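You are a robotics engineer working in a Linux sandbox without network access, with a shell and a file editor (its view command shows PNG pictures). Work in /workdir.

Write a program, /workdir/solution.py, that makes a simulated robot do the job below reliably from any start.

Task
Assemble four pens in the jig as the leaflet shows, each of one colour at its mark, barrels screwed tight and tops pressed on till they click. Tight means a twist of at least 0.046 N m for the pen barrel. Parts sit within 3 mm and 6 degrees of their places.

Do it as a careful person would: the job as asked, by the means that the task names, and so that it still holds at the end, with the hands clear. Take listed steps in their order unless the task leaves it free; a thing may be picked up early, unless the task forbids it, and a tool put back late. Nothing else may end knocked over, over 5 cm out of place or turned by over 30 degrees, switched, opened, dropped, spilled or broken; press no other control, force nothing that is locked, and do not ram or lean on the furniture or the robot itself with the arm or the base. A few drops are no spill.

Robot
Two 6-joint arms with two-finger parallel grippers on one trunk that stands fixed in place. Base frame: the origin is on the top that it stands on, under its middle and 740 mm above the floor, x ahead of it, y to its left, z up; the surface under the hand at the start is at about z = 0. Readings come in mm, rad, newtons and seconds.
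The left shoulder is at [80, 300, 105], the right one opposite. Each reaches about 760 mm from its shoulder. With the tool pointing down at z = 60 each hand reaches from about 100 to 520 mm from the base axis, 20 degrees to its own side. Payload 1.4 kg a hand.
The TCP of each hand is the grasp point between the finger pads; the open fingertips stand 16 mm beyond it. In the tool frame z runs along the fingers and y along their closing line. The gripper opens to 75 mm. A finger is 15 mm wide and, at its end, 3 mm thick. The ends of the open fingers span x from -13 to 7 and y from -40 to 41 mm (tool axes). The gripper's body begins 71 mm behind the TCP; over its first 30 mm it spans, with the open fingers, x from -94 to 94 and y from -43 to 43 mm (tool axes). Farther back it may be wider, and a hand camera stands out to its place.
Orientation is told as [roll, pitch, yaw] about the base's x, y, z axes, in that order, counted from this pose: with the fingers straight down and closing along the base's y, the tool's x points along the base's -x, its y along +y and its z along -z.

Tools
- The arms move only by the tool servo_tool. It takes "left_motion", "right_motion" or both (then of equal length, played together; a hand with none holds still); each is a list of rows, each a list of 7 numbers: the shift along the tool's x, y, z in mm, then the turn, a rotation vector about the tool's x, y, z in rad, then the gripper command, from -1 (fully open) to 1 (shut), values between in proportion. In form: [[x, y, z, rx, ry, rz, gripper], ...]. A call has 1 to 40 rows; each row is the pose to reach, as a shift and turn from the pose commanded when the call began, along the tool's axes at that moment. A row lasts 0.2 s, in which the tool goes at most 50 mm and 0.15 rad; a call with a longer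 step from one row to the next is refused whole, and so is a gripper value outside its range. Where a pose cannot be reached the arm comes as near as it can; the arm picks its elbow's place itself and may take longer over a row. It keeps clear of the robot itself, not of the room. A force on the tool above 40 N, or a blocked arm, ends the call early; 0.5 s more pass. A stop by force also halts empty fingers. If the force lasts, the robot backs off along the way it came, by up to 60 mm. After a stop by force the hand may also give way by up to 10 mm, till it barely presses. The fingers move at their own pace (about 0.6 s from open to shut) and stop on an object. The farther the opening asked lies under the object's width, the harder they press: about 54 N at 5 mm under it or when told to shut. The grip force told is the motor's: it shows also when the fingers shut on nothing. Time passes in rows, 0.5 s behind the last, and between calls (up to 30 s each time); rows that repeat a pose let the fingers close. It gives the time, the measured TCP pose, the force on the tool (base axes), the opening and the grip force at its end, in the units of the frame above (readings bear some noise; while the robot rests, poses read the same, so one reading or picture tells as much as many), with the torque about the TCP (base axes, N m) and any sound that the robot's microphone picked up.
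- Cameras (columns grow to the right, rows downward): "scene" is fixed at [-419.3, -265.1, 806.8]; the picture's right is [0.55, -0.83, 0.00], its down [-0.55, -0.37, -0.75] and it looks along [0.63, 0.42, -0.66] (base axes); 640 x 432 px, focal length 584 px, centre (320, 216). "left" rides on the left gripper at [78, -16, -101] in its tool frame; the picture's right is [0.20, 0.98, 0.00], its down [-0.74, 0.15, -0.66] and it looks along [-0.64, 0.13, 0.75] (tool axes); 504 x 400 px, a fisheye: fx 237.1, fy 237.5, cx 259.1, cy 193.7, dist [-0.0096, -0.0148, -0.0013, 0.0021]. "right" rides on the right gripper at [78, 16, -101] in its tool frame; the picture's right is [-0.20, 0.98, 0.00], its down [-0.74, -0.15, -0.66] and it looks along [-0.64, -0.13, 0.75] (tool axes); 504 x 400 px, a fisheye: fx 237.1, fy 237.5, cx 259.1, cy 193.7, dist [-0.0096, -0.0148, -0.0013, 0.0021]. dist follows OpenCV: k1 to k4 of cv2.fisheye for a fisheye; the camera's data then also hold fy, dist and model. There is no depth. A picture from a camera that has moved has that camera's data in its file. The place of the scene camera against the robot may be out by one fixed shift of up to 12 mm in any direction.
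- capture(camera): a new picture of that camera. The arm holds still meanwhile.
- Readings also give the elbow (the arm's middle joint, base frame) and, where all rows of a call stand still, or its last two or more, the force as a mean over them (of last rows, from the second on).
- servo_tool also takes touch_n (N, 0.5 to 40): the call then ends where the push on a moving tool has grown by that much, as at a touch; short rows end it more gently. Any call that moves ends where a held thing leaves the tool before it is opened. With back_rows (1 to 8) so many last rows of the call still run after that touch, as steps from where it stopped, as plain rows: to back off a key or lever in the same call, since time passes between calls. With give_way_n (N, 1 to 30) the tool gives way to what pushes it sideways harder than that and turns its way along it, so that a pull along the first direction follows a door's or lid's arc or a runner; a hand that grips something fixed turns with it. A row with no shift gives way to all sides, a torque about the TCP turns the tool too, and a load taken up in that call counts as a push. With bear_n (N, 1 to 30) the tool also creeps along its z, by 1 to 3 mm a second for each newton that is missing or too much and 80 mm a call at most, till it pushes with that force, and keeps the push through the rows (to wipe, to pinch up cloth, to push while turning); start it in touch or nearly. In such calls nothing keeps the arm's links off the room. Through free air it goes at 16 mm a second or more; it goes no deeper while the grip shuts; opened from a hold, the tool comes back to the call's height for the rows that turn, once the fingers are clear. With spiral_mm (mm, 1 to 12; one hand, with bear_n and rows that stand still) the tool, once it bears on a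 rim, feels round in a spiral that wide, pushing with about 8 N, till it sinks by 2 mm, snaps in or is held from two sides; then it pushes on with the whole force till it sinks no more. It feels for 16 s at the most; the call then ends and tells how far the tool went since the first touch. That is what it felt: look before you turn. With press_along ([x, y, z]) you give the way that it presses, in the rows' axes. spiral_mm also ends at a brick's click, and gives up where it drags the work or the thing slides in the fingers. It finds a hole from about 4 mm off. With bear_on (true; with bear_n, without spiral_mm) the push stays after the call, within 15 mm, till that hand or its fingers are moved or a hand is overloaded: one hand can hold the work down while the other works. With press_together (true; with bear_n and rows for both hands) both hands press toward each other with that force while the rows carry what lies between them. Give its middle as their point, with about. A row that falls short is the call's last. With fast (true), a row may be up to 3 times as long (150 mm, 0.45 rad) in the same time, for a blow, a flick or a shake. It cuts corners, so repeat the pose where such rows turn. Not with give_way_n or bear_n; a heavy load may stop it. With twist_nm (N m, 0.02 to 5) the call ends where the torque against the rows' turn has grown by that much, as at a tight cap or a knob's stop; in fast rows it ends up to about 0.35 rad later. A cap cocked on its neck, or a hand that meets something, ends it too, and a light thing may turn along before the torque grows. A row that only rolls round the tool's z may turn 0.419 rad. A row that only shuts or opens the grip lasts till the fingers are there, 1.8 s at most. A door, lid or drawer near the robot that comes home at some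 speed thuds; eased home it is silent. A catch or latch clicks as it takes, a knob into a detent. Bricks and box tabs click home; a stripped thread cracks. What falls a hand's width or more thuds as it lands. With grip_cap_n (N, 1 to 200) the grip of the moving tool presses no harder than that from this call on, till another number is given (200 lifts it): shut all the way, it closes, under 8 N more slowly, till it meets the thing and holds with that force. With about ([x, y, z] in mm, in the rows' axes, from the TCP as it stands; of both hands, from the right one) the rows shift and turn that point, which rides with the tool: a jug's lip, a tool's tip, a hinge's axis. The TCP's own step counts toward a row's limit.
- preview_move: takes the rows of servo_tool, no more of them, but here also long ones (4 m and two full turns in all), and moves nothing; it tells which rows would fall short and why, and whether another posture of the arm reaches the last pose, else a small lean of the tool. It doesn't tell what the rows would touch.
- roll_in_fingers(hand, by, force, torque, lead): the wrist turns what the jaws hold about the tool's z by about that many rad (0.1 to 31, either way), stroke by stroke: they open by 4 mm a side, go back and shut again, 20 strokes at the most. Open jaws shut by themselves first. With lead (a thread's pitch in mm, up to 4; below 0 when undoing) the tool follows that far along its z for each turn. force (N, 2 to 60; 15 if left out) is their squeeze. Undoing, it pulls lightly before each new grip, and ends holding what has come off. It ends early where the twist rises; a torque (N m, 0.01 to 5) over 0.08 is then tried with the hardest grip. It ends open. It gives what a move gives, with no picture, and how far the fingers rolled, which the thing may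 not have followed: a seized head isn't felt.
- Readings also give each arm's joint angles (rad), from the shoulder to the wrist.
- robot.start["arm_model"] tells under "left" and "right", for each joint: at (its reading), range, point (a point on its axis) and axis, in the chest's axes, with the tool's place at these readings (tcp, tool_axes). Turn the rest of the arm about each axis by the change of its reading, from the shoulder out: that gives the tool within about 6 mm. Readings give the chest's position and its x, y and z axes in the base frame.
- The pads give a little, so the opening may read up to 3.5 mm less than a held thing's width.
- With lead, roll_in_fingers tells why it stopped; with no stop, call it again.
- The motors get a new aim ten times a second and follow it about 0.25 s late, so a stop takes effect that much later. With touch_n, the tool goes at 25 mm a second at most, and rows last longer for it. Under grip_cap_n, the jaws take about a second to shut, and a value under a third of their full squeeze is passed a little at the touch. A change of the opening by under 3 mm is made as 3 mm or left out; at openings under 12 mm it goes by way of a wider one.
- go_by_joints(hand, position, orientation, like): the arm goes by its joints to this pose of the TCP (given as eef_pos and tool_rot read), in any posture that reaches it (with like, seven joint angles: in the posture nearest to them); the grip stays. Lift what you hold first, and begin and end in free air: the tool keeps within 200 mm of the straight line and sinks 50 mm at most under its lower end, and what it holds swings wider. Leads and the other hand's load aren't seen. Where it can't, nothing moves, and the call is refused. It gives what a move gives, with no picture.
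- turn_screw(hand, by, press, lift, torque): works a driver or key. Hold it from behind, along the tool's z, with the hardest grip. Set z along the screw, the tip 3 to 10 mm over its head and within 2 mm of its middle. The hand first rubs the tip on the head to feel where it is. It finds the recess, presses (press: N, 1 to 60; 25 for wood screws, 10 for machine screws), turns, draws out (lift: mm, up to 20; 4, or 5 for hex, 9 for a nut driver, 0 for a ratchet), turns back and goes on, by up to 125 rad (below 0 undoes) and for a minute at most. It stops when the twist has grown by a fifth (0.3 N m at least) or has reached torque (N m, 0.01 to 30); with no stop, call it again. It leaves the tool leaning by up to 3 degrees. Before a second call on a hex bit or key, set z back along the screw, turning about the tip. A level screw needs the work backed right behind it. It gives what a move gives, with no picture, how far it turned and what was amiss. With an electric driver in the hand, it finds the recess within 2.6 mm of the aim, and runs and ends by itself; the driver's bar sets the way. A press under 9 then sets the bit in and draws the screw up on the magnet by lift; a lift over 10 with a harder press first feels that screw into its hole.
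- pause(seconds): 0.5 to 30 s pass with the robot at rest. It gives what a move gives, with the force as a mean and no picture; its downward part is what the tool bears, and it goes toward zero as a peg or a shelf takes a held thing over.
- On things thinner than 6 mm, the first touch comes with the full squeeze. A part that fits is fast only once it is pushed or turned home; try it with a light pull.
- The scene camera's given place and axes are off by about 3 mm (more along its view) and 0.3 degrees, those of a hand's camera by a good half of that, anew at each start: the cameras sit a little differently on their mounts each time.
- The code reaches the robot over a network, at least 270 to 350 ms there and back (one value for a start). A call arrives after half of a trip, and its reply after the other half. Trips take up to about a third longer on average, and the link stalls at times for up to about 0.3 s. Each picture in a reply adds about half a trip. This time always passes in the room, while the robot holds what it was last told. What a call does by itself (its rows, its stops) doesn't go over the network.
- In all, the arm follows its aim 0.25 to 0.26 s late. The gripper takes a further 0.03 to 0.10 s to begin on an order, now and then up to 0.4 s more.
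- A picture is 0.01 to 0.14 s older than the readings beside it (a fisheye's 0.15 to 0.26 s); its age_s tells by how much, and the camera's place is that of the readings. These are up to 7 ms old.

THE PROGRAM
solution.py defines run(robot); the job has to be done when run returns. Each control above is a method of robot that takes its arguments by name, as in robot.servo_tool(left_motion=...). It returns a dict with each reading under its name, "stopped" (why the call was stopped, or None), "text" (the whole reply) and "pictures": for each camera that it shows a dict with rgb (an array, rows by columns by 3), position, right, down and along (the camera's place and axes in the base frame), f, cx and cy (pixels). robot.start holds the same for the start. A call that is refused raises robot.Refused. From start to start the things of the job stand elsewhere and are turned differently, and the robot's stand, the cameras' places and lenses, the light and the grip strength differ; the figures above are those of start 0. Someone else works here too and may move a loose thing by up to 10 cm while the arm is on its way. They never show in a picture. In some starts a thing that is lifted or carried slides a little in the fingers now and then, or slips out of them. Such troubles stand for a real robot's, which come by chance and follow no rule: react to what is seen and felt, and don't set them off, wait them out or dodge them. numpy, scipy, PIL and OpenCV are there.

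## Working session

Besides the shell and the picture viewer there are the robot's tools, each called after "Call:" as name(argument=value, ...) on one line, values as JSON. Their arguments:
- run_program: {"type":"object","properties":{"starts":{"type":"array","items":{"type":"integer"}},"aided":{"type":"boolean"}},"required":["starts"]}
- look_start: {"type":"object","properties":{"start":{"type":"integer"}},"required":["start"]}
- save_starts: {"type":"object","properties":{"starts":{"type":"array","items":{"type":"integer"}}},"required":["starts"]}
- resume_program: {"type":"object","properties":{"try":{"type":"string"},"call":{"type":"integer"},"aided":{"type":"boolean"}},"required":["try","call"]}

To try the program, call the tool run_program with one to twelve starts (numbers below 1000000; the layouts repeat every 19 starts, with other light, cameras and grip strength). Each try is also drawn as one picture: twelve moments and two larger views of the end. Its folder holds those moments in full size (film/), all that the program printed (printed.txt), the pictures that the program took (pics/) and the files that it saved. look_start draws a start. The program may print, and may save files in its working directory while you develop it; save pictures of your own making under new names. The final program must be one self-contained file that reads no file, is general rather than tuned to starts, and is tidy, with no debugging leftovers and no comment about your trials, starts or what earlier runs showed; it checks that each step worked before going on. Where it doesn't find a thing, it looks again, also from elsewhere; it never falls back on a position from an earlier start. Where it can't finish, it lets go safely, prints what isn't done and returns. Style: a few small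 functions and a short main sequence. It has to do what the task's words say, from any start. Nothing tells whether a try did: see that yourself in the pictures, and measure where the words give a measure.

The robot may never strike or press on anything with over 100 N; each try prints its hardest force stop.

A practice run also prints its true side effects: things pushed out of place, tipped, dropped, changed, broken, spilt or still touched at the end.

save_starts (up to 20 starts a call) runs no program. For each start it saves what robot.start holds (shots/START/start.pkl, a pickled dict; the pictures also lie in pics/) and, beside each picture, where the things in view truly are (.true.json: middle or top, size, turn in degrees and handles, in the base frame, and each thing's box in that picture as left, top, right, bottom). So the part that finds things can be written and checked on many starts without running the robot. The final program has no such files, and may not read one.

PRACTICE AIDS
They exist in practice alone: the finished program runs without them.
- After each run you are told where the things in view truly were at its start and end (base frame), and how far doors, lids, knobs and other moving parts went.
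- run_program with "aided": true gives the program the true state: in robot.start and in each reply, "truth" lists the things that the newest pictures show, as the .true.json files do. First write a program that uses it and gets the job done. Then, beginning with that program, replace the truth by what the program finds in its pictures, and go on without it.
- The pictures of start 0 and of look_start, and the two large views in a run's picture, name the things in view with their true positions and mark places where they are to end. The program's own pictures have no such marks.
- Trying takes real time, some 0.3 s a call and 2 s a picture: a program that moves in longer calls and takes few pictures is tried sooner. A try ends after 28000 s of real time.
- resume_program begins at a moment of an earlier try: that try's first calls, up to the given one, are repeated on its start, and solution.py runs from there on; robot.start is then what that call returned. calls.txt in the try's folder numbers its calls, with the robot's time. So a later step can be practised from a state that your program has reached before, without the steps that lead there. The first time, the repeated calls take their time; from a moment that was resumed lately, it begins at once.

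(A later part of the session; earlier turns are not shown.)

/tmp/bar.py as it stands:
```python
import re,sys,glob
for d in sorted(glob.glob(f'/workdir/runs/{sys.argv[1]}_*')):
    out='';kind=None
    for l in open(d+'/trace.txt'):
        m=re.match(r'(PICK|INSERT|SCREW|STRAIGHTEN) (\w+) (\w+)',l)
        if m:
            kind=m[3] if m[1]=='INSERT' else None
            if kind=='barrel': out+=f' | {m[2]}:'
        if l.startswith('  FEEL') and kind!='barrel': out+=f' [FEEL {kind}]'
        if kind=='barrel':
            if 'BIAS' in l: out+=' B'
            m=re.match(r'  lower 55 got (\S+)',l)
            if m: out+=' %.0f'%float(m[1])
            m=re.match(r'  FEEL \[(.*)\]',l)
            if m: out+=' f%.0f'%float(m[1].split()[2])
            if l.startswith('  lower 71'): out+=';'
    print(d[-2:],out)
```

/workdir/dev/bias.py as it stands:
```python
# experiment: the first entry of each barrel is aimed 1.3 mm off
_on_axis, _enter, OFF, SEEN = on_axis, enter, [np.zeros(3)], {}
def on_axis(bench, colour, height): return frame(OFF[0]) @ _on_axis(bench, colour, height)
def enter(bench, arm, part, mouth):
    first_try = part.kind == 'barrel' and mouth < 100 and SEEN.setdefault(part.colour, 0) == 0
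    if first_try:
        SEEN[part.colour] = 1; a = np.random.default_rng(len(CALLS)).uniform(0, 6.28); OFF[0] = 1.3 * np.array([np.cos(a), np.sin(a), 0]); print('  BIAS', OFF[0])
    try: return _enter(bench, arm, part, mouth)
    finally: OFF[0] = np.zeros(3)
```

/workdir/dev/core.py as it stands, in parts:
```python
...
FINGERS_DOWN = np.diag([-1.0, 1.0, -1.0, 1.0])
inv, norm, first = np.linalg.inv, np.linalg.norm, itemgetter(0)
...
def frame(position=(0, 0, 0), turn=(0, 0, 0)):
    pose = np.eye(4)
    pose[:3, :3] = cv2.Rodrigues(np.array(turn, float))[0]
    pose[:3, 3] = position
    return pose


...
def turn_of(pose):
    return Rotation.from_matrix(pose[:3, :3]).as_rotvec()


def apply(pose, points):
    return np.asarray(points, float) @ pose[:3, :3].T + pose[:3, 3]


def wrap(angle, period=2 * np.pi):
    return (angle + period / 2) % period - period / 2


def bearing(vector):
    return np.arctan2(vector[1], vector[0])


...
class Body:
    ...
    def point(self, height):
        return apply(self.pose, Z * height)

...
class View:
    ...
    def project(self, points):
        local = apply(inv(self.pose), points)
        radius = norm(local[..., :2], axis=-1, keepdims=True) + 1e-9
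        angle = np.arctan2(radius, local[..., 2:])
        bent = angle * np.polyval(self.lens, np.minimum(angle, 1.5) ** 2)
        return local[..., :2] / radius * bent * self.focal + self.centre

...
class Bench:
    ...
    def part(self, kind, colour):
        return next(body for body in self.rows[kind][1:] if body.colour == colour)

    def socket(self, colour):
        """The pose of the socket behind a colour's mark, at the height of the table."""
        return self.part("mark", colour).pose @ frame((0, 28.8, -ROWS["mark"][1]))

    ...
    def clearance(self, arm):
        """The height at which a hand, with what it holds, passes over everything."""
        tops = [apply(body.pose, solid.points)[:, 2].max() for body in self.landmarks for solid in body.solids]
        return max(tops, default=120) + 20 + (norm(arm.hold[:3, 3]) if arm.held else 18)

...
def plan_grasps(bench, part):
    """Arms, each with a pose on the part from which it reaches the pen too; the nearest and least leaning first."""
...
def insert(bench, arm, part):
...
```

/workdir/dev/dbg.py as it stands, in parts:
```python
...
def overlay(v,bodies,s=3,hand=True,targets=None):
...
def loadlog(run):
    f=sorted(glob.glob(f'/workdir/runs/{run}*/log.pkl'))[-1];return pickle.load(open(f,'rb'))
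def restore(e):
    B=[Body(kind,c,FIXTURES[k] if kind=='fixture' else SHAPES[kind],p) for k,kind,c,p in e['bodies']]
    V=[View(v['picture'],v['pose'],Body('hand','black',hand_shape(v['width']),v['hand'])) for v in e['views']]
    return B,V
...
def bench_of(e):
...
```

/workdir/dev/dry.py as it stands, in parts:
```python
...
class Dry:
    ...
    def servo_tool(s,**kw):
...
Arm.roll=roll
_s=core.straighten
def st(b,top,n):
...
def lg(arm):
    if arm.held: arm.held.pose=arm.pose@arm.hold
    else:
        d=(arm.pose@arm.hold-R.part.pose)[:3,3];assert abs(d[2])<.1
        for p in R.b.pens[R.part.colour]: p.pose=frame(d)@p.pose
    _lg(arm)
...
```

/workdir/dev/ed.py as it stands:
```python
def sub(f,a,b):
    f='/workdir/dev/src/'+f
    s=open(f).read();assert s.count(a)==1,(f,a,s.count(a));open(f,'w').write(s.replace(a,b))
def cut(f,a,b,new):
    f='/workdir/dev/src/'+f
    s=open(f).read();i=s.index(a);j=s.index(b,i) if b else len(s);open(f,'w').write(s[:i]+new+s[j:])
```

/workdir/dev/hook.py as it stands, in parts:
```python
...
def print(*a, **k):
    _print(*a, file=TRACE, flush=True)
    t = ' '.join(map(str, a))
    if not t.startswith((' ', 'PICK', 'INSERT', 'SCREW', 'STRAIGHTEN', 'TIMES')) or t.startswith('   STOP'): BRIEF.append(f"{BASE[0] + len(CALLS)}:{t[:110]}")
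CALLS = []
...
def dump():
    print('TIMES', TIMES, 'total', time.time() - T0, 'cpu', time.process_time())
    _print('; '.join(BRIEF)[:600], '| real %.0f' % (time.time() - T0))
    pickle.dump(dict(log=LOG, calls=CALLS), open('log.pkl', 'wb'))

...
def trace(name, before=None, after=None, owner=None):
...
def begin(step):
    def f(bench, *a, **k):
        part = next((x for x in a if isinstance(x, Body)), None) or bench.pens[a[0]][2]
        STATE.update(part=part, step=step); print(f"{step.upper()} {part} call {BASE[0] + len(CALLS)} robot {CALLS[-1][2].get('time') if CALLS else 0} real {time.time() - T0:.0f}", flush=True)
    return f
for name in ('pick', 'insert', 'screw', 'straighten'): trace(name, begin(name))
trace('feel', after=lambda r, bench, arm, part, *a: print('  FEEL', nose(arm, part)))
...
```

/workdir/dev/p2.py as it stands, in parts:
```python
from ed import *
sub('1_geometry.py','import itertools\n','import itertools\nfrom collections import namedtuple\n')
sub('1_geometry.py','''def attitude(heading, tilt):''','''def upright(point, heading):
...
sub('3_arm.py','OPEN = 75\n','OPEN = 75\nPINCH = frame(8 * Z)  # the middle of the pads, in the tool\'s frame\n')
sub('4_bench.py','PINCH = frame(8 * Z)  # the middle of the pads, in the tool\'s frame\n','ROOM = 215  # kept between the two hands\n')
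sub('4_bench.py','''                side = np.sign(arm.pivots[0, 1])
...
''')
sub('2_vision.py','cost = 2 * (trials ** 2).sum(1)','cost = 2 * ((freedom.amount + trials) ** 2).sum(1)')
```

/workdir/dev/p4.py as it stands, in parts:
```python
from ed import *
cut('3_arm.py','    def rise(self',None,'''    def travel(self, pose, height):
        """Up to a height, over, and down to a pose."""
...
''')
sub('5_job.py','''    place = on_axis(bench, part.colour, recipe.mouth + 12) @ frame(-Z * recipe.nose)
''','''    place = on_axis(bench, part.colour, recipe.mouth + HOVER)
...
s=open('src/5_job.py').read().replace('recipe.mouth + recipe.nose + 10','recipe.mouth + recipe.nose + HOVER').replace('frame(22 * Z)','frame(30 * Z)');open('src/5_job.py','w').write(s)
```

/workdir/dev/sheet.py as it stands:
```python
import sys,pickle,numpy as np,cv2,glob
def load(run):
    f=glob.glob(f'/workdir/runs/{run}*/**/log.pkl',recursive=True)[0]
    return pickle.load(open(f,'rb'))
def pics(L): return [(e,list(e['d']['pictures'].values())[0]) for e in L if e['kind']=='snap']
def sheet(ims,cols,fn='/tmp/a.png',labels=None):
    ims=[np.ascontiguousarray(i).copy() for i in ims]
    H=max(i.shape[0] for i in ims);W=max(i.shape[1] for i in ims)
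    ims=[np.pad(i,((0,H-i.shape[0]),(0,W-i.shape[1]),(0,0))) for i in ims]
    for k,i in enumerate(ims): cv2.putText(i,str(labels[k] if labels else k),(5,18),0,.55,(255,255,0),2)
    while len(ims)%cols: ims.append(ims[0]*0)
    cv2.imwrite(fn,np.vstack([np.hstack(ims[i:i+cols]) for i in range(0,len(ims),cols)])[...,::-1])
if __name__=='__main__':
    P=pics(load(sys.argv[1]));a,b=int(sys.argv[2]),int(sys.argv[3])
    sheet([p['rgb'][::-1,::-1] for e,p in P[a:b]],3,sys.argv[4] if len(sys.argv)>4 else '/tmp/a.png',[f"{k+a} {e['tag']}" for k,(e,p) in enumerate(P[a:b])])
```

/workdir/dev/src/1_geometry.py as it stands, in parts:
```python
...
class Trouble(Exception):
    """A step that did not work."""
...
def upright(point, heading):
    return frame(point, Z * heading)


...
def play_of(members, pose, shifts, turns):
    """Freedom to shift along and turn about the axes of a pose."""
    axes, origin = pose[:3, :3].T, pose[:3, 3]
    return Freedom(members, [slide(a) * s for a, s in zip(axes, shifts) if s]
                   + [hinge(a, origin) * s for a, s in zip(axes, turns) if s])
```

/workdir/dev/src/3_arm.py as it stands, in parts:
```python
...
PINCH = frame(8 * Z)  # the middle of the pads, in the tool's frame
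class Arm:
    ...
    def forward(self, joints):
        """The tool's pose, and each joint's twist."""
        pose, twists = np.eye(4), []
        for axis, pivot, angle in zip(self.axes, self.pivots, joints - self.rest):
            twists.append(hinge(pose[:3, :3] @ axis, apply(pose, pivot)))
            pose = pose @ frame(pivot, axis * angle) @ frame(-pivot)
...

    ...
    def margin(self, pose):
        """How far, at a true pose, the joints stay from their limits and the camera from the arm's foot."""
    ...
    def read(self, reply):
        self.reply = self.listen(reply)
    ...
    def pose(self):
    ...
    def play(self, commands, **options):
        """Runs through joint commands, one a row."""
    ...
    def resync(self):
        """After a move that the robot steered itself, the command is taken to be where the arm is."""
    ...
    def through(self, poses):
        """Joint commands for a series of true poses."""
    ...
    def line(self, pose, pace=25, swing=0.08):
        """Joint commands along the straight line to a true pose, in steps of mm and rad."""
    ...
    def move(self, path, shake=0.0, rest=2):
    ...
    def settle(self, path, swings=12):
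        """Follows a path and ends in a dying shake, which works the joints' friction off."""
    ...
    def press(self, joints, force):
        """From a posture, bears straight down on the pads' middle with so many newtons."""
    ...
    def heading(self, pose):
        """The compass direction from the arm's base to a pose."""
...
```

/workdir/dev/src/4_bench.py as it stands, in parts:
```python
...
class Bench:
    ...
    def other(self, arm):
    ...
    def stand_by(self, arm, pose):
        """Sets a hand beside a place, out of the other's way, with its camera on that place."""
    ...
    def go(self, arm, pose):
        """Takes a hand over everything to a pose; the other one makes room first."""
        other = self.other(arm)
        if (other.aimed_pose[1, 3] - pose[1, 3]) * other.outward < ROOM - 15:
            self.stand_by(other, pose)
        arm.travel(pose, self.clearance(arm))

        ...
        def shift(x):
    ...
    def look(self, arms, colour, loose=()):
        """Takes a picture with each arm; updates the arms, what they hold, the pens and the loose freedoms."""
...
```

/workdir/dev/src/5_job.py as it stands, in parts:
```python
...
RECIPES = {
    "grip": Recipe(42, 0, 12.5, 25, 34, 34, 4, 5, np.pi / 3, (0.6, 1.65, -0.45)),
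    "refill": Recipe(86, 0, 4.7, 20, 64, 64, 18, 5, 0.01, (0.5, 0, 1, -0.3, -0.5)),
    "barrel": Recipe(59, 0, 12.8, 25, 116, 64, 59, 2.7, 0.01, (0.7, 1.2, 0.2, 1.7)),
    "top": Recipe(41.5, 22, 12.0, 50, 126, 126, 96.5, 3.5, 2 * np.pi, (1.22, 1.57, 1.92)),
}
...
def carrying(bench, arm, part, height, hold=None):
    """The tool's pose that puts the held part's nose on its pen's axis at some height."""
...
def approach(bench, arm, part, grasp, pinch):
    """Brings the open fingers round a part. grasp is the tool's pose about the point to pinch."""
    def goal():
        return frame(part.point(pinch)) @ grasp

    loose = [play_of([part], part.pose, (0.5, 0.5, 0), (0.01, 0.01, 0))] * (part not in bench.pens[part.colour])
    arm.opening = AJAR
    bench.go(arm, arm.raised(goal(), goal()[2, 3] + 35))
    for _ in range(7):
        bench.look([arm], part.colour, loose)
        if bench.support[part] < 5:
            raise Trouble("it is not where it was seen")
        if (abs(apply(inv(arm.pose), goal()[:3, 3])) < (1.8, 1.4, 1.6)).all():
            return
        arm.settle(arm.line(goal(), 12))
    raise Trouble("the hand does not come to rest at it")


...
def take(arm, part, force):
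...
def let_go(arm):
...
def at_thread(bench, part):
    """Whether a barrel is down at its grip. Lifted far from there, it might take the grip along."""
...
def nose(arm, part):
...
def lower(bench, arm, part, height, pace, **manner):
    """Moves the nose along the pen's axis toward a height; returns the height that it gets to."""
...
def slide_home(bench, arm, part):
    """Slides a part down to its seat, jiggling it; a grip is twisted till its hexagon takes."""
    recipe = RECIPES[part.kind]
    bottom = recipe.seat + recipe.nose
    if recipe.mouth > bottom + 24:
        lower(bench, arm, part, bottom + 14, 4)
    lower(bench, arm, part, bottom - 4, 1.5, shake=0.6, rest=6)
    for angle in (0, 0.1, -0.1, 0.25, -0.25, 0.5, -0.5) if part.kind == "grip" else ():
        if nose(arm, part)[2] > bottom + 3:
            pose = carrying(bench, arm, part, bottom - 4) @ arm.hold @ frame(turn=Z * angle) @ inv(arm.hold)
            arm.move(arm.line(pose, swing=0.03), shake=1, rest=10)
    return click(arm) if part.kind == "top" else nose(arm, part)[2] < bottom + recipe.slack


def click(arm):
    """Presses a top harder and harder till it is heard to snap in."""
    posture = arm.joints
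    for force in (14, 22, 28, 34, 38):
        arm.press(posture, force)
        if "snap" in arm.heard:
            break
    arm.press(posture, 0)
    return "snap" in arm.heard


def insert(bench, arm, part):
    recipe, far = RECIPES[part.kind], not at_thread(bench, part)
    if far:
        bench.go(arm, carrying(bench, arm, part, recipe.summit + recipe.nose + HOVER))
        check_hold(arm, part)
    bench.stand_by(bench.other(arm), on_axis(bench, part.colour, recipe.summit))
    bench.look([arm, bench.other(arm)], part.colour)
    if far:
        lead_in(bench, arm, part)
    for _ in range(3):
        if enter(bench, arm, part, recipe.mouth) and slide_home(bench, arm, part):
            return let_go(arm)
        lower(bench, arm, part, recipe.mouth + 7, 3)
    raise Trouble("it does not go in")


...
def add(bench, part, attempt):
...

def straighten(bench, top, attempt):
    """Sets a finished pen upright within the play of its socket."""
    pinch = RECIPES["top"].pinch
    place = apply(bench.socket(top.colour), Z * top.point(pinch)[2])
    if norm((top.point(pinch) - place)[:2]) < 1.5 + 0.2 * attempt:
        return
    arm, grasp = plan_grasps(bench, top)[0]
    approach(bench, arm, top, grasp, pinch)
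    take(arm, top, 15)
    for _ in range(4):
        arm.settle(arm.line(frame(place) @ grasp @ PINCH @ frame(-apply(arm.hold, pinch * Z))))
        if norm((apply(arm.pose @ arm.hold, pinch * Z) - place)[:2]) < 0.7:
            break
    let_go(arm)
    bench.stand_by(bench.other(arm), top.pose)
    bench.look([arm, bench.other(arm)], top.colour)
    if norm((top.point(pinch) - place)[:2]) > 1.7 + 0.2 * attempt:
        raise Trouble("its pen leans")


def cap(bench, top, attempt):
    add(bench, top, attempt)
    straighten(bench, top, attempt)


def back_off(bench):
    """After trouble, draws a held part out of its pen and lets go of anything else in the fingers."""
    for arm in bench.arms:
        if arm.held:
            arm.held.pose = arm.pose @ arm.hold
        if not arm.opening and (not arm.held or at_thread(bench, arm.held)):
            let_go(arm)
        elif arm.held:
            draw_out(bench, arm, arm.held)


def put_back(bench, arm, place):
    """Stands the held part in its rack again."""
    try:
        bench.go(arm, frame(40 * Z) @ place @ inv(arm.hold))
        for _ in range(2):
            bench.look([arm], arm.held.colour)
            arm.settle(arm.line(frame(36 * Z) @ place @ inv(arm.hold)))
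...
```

```bash
cd /workdir/dev; cat > /tmp/yaw2.py <<'EOF'
import sys;sys.path.insert(0,'/workdir/dev')
from dbg import *
R=[]
for d in sorted(glob.glob('/workdir/runs/019_*')):
    G=pickle.load(open(d+'/log.pkl','rb'));L=G['log'];C=G['calls']
    for k,e in enumerate(L):
        if e['tag'].startswith('insert') and e['tag'].endswith('top') and L[k-1]['tag'].startswith('pick'):
            col=e['tag'].split()[1];b0=bench_of(L[k-1]);b=bench_of(e);arm=next(a for a in b.arms if a.held);a0=b0.eyes[0];p0=b0.part('top',col);p=arm.held
            T=[t for v in e['views'] for t in v['truth'] or [] if 'top' in t['name']];t=min(T,key=lambda t:norm(np.array(t['centre'])-p.point(27)+(8,0,0)))
            miss=apply(inv(a0.pose@PINCH),p0.point(41.5))
            c0=L[k-1]['call'];r=C[c0][2];s=a0.side
            P1=frame(r[s+'_eef_pos'],Rotation.from_euler('xyz',r[s+'_tool_rot']).as_rotvec())@FINGERS_DOWN;P0=a0.forward(a0.joints)[0]
            D=inv(P0@PINCH)@P1@PINCH
            err=t['yaw']+90-np.degrees(wrap(bearing(p.pose[:,0])-bearing(b.socket(col)[:,1])))
            R.append((d[-2:],k,col[:3],s[0],round(err,1),t['yaw']+90,miss,D[:3,3],np.degrees(turn_of(D))))
pickle.dump(R,open('/tmp/yawR.pkl','wb'))
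for r in sorted(R,key=lambda r:r[4]):
    if abs(r[4])>1.4: print(*r)
X_=np.array([np.r_[r[6],r[7],r[8]] for r in R]);y=np.array([r[4] for r in R]);print(y.mean(),y.std(),[round(np.corrcoef(x,y)[0,1],2) for x in X_.T],X_.std(0))
EOF
python3 /tmp/yaw2.py
```

```text
28 89 blu r -4.6 -4.0 [-0.71  1.3   0.43] [-0.    1.2   0.05] [-0.21  0.07  0.21]
22 103 gre r -3.6 -3.0 [ 1.53 -0.95 -0.22] [ 0.16 -0.43 -0.46] [0.08 0.11 0.12]
31 95 red r -2.8 -2.0 [ 0.34 -1.33 -1.43] [-0.54 -0.27 -0.02] [ 0.12 -0.   -0.16]
40 85 blu r -2.7 -2.0 [0.75 0.59 0.52] [-0.42  0.13 -0.07] [-0.02 -0.   -0.05]
22 109 bla r -2.6 -2.0 [-0.38 -0.41 -0.79] [ 0.   -0.03 -0.51] [ 0.09  0.   -0.11]
25 121 red r -2.0 -1.0 [ 0.1   1.22 -0.27] [-0.14  0.9  -0.06] [-0.1   0.    0.09]
29 92 red r -1.7 -1.0 [-0.12 -1.05  0.49] [ 0.07 -0.37 -0.04] [ 0.11  0.   -0.  ]
25 107 blu l -1.5 -1.0 [1.67 1.31 0.83] [0.   0.24 0.  ] [-0.11 -0.11 -0.  ]
31 86 blu r 2.0 3.0 [-0.41  1.17 -0.4 ] [-0.53  1.4   0.24] [-0.29  0.06 -0.  ]
51 104 gre r 2.2 3.0 [0.88 0.66 0.81] [-0.13 -0.05  0.03] [ 0. -0.  0.]
28 126 gre r 2.5 3.0 [ 0.85  1.27 -0.26] [0.18 0.72 0.14] [-0.15  0.11 -0.17]
44 103 red r 3.5 4.0 [ 0.15  0.99 -1.47] [-0.49  1.23  0.33] [-0.24  0.11 -0.1 ]
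-0.3104166666666667 1.4283206315071169 [np.float64(0.08), np.float64(0.27), np.float64(-0.23), np.float64(-0.03), np.float64(0.21), np.float64(0.42), np.float64(-0.27), np.float64(0.18), np.float64(-0.27)] [0.69 0.64 0.66 0.28 0.48 0.17 0.1  0.05 0.08]
```

```bash
cd /workdir/dev; python3 - <<'EOF'
from dbg import *
R=pickle.load(open('/tmp/yawR.pkl','rb'))
a=np.array([(abs(r[6][1]),r[4]) for r in R])
for lo,hi in((0,.3),(.3,.55),(.55,.9),(.9,1.5)): m=(a[:,0]>=lo)&(a[:,0]<hi);print(lo,hi,m.sum(),a[m,1].mean(),a[m,1].std())
L=loadlog('019_start28')['log'];L2=loadlog('019_start25')['log'];L3=loadlog('019_start22')['log']
E=[L[89],L[126],L2[107],L3[109]]
ims=[];lab=[]
for e in E:
    B,V=restore(e);name=e['tag'][7:]
    for v,d in zip(V,e['views']):
        b=[x for x in B if str(x)==name][0];c=np.array([503,399])-v.project(b.point(25))
        im=overlay(v,[],5,hand=False);ims.append(cv2.getRectSubPix(np.ascontiguousarray(im),(400,550),tuple(map(float,c*5))));lab.append(name+d['side'])
sheet(ims,4,'/tmp/a.png',lab)
EOF
```

```text
0 0.3 21 0.04285714285714286 0.43047197638055323
0.3 0.55 12 -0.4583333333333333 0.7847062436917963
0.55 0.9 5 -0.15999999999999998 1.6304600577751054
0.9 1.5 10 -0.95 2.574198904513791
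```

View /tmp/a.png

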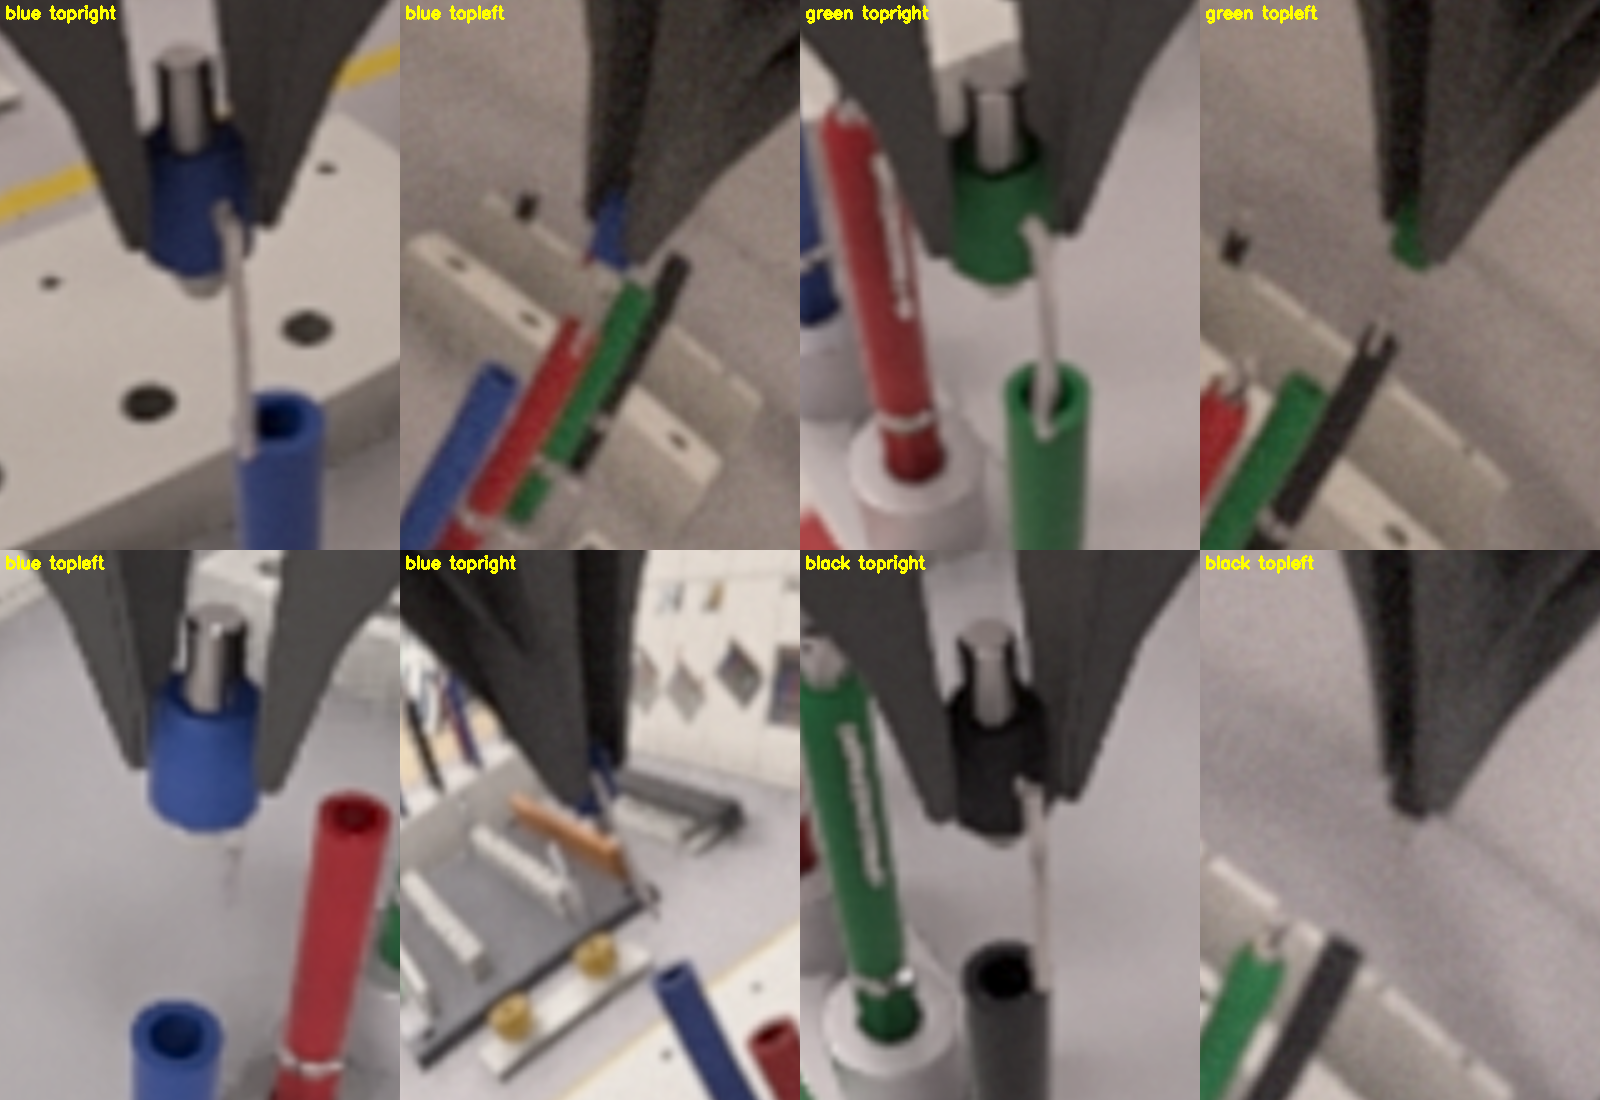

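```bash
cd /workdir/dev; grep -A34 "PICK blue top" ../runs/019_start22/trace.txt | grep -v "truth\|settle" | cut -c1-200 | head -14; python3 - <<'EOF'
from dbg import *
G=loadlog('019_start22');C=G['calls']
for i in range(486,504):
    n,kw,r=C[i]
    if n=='servo_tool': s='left' if 'left_motion' in kw else 'right';print(i+1,s,len(kw[s+'_motion']),r['left_eef_pos'],r['left_tool_rot'],r['right_eef_pos'],r['right_tool_rot'])
L=G['log'];k=[k for k,e in enumerate(L) if e['tag']=='trouble blue top'][0];b=bench_of(L[k-1]);b.clearance(b.arms[1])
part=b.part('top','blue');arm,g=plan_grasps(b,part)[0];P=frame(part.point(41.5))@g;print(arm.side,b.clearance(arm),P[:3,3])
for h in (60,95,130,170):
    axis=frame(turn=Z*arm.heading(P))[:3,1];o=[]
    for lean in np.arange(-0.3,0.9,0.1):
        a=frame(turn=-axis*lean)@P;a[2,3]=h;o.append(arm.margin(a))
    print(h,np.array(o))
EOF
```

```text
PICK blue top call 490 robot 1534.6 real 1681
  plan [('right', 21, 110), ('left', 28, -69), ('left', 28, -89), ('left', 30, -109)]
blue top: the right arm cannot reach over [ 165. -232.]
PICK blue top call 493 robot None real 1688
  plan [('right', 21, 110), ('left', 28, -69), ('left', 28, -89), ('left', 30, -109)]
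   TEXT 498 ['left hand out of reach, approached as far as the arm can: row 30 (row 30: the arm would meet the other arm; short by 9.0 mm and 0.017 rad)']
blue top: the left arm did not get through: out of reach
PICK blue top call 501 robot None real 1701
  plan [('right', 21, 110), ('left', 28, -69), ('left', 28, -89), ('left', 30, -109)]
  look 87 call 505 sup 23/148 miss [18.41 -0.12 27.32] foot 15.0 lean [-0.  0.] off [-14.   9.   4.  15.  20.  -1.] sock  TRUE ([155.0, -232.0, 42.0], -90.0, 0, [15.0, 69.0])
  look 88 call 507 sup 23/127 miss [ 6.28 -2.88 -4.64] foot 15.0 lean [ 0. -0.] off [-17.   4.  17.   4.  19.  -1.] sock  TRUE ([155.0, -232.0, 42.0], -90.0, 0, [15.0, 69.0])
  look 89 call 509 sup 19/137 miss [ 0.48 -0.35 -1.46] foot 15.0 lean [0. 0.] off [-17.  -0.  26.  -4.  20.  -1.] sock  TRUE ([155.0, -232.0, 42.0], -90.0, 0, [15.0, 69.0])
    grip (0, 50) 11.8 50.9
INSERT blue top call 511 robot 1590.4 real 1719
487 right 25 [240.1, 272.5, 192.1] [-0.025, -0.321, -0.026] [181.7, -65.4, 116.8] [-0.009, 0.026, -0.464]
488 right 18 [240.1, 272.5, 192.1] [-0.025, -0.321, -0.026] [180.2, -73.6, 115.7] [0.026, -0.016, 2.452]
489 right 25 [240.1, 272.6, 192.1] [-0.025, -0.321, -0.026] [182.5, -65.4, 116.3] [-0.01, 0.024, -0.463]
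490 right 12 [240.1, 272.6, 192.1] [-0.025, -0.321, -0.026] [178.0, -69.3, 119.5] [0.023, 0.009, 1.002]
494 right 6 [240.1, 272.6, 192.1] [-0.025, -0.321, -0.026] [178.9, -69.1, 164.8] [0.026, -0.024, 0.991]
495 right 40 [240.1, 272.6, 192.1] [-0.025, -0.321, -0.026] [176.4, -447.3, 161.3] [-0.08, -0.391, 0.48]
496 right 1 [240.1, 272.6, 192.1] [-0.025, -0.321, -0.026] [176.4, -447.4, 161.2] [-0.08, -0.391, 0.482]
497 right 5 [240.2, 272.6, 192.1] [-0.025, -0.321, -0.026] [180.4, -451.4, 161.0] [0.026, -0.382, 0.449]
498 left 32 [154.5, -224.7, 175.7] [-0.044, -0.635, -1.215] [180.6, -451.4, 161.3] [0.024, -0.384, 0.45]
502 left 6 [155.5, -230.3, 165.6] [-0.049, -0.668, -1.211] [180.7, -451.4, 161.5] [0.024, -0.384, 0.45]
503 left 8 [154.4, -236.0, 174.3] [0.035, -0.674, -1.59] [180.8, -451.5, 161.5] [0.024, -0.384, 0.45]
504 left 5 [153.3, -234.2, 103.4] [0.001, -0.534, -1.574] [180.8, -451.4, 161.6] [0.024, -0.384, 0.45]
right 167.03902623422425 [ 164.71 -231.73   63.93]
60 [ 0.2   0.24  0.26  0.21  0.16  0.12  0.08  0.06 -0.62 -0.57 -0.38 -0.28]
95 [ 0.05  0.09  0.12  0.13  0.14  0.12  0.08 -0.02 -0.62 -0.57 -0.55 -0.48]
130 [-0.09 -0.05 -0.02  0.    0.02  0.01 -0.01 -0.11 -0.62 -0.7  -0.69 -0.64]
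170 [-0.24 -0.2  -0.17 -0.14 -0.11 -0.11 -0.12 -0.21 -0.62 -0.83 -0.84 -0.81]
```

```bash
cd /workdir/dev; cat > /tmp/e4.py <<'EOF'
import sys;sys.path.insert(0,'/workdir/dev')
from ed import *
G,V,A,B,J='1_geometry.py','2_vision.py','3_arm.py','4_bench.py','5_job.py'
sub(B,"            self.stand_by(other, pose)\n","            self.stand_by(other, frame((280, *pose[1:3, 3])))\n")
sub(J,'''    loose = [play_of([part], part.pose, (0.5, 0.5, 0), (0.01, 0.01, 0))] * (part not in bench.pens[part.colour])
''','''    seated = part in bench.pens[part.colour]
    loose = [] if seated else [play_of([part], part.pose, (0.5, 0.5, 0), (0.01, 0.01, 0))]
''')
sub(J,'''    for _ in range(7):
        bench.look([arm], part.colour, loose)
''','''    for tries in range(9):
        bench.look([arm, bench.other(arm)] if seated else [arm], part.colour, loose)
''')
sub(J,"< (1.8, 1.4, 1.6)).all()","< np.add((1.7, 0.4, 1.5), 0.1 * tries)).all()")
sub(J,'''    return click(arm) if part.kind == "top" else nose(arm, part)[2] < bottom + recipe.slack
''','''    return click(bench, arm, part) if part.kind == "top" else nose(arm, part)[2] < bottom + recipe.slack
''')
cut(J,"def click(","def insert(",'''def set_upright(bench, arm, top):
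    """Brings a gripped top, and with it the pen, over the middle of the socket, which has some play."""
    socket = bench.socket(top.colour)
    goal = upright(apply(socket, Z * RECIPES["top"].seat), bearing(socket[:, 1])) @ inv(arm.hold)
    for _ in range(4):
        arm.settle(arm.line(goal))
        if norm((arm.pose - goal)[:2, 3]) < 0.7:
            return


def click(bench, arm, top):
    """Presses a top harder and harder till it is heard to snap in."""
    posture = arm.joints
    for force in (14, 22, 28, 34, 38):
        arm.press(posture, force)
        if "snap" in arm.heard:
            break
    arm.press(posture, 0)
    if "snap" in arm.heard:
        set_upright(bench, arm, top)
    return "snap" in arm.heard


''')
cut(J,"def straighten(","def back_off(",'''def cap(bench, top, attempt):
    """Fits a top, and takes it again if the pen is left leaning."""
    recipe = RECIPES["top"]

    def leans():
        place = apply(bench.socket(top.colour), Z * top.point(30)[2])
        return norm((top.point(30) - place)[:2]) > 1.4 + 0.15 * attempt

    add(bench, top, attempt)
    if leans():
        arm, grasp = plan_grasps(bench, top)[0]
        bench.stand_by(bench.other(arm), top.pose)
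        approach(bench, arm, top, grasp, recipe.pinch)
        take(arm, top, 15)
        set_upright(bench, arm, top)
        let_go(arm)
        bench.look([arm, bench.other(arm)], top.colour)
        if leans():
            raise Trouble("its pen leans")


''')
EOF
python3 /tmp/e4.py
python3 - <<'EOF'
s=open('/workdir/dev/hook.py').read()
s=s.replace("for name in ('pick', 'insert', 'screw', 'straighten'): trace(name, begin(name))","for name in ('pick', 'insert', 'screw'): trace(name, begin(name))\ntrace('set_upright', lambda *a: print('  UPRIGHT'))")
open('/workdir/dev/hook.py','w').write(s)
s=open('/workdir/dev/dry.py').read()
i=s.index("_s=core.straighten");j=s.index("_lg=")
s=s[:i]+'''_s=core.add
def st(b,top,n):
    _s(b,top,n)
    if top.kind=='top' and top.colour in ('blue','black'):
        for p in b.pens[top.colour]: p.pose=frame((2,0,0))@p.pose
core.add=st
'''+s[j:]
s=s.replace("assert abs(d[2])<.1","assert abs(d[2])<.3,d")
open('/workdir/dev/dry.py','w').write(s)
EOF
cat >> bias.py <<'EOF'
def feel(bench, arm, part, height):
    v = SEEN['n'] = (SEEN.get('n', len(CALLS)) + 1) % 3
    if v == 0:
        lower(bench, arm, part, height + 3, 1.5)
        arm.read(arm.robot.servo_tool(**{arm.side + '_motion': [[0, 0, 0, 0, 0, 0, 1]] * 3}, bear_n=8, spiral_mm=3, press_along=(arm.pose[:3, :3].T @ -Z).tolist()))
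        print('  A text', [l for l in arm.reply['text'].splitlines() if 'eef' not in l and len(l) > 70][:3], arm.reply['stopped'])
        arm.resync()
    else:
        pose, steps = carrying(bench, arm, part, height - (3.5 if v == 1 else 2)) @ arm.hold, np.arange(61)
        shifts = np.interp(steps, (0, 36, 60), (0.3, 2.5, 0)) * np.exp(1j * steps * np.pi / 4)
        twists = 0.2 * np.sin(steps * np.pi / 10) * (v == 1)
        arm.move(arm.through(frame((shift.real, shift.imag, 0)) @ pose @ frame(turn=Z * twist) @ inv(arm.hold) for shift, twist in zip(shifts, twists)), shake=0.8 * (v == 1))
    print('  FEEL', nose(arm, part), 'ABC'[v])
EOF
sed -i "s/if m: out+=' f%.0f'%float(m\[1\].split()\[2\])/if m: out+=' %s%.0f'%(l.strip()[-1].lower(),float(m[1].split()[2]))/; s/out+=' B'/out+=' *'/" /tmp/bar.py
python3 build.py hook.py bias.py; (python3 dry.py 2 > /tmp/o1 2>&1 & python3 dry.py 3 > /tmp/o2 2>&1; wait); cat /tmp/o1 /tmp/o2 | cut -c1-260
```

```text
All four pens are assembled.
(-50, 0) time 1447 calls 421 pics 164 l6/-109 l6/-57 l6/-20 l6/-43 l13/-29 l8/-29 l6/-29 l6/17 l17/-40 r15/40 r13/40 r10/40 r19/90 l10/-70 r15/70 r10/70 r10/70 r10/70
    {'limit': (48.7, 'left', 'blue refill'), 'hands': (225.6, 'right', 'blue refill'), 'reachx': (526.2, 'left', 'None'), 'gap fixtureTrue': (-6.4, ('left', '[188.7 -61.9  43.2]', '[162.2  20.    0. ]', True), 'black grip'), 'gap grip': (11.8, ('left', '[213.1
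All four pens are assembled.
(50, 100) time 1442 calls 423 pics 164 l6/-50 l6/-16 l6/-53 l6/-36 l10/-29 l6/-29 l6/-29 l6/-29 l15/-40 l10/-40 r26/40 l15/-40 l22/-70 l13/-70 l15/-70 r24/70 r17/70 l13/-70
    {'limit': (47.9, 'left', 'red refill'), 'hands': (221.8, 'left', 'blue top'), 'reachx': (567.4, 'left', 'blue grip'), 'gap fixtureTrue': (-5.7, ('left', '[288.6  37.4  44.2]', '[262.2 120.    0. ]', True), 'black grip'), 'gap grip': (9.1, ('left', '[269.4 
```

```bash
cd /workdir/dev; python3 - <<'EOF'
from ed import *
sub('5_job.py',"(not arm.held or at_thread(bench, arm.held)):","(not arm.held or at_thread(bench, arm.held) or \"snap\" in arm.heard):")
EOF
python3 build.py hook.py bias.py
```

```text
(no output)
```

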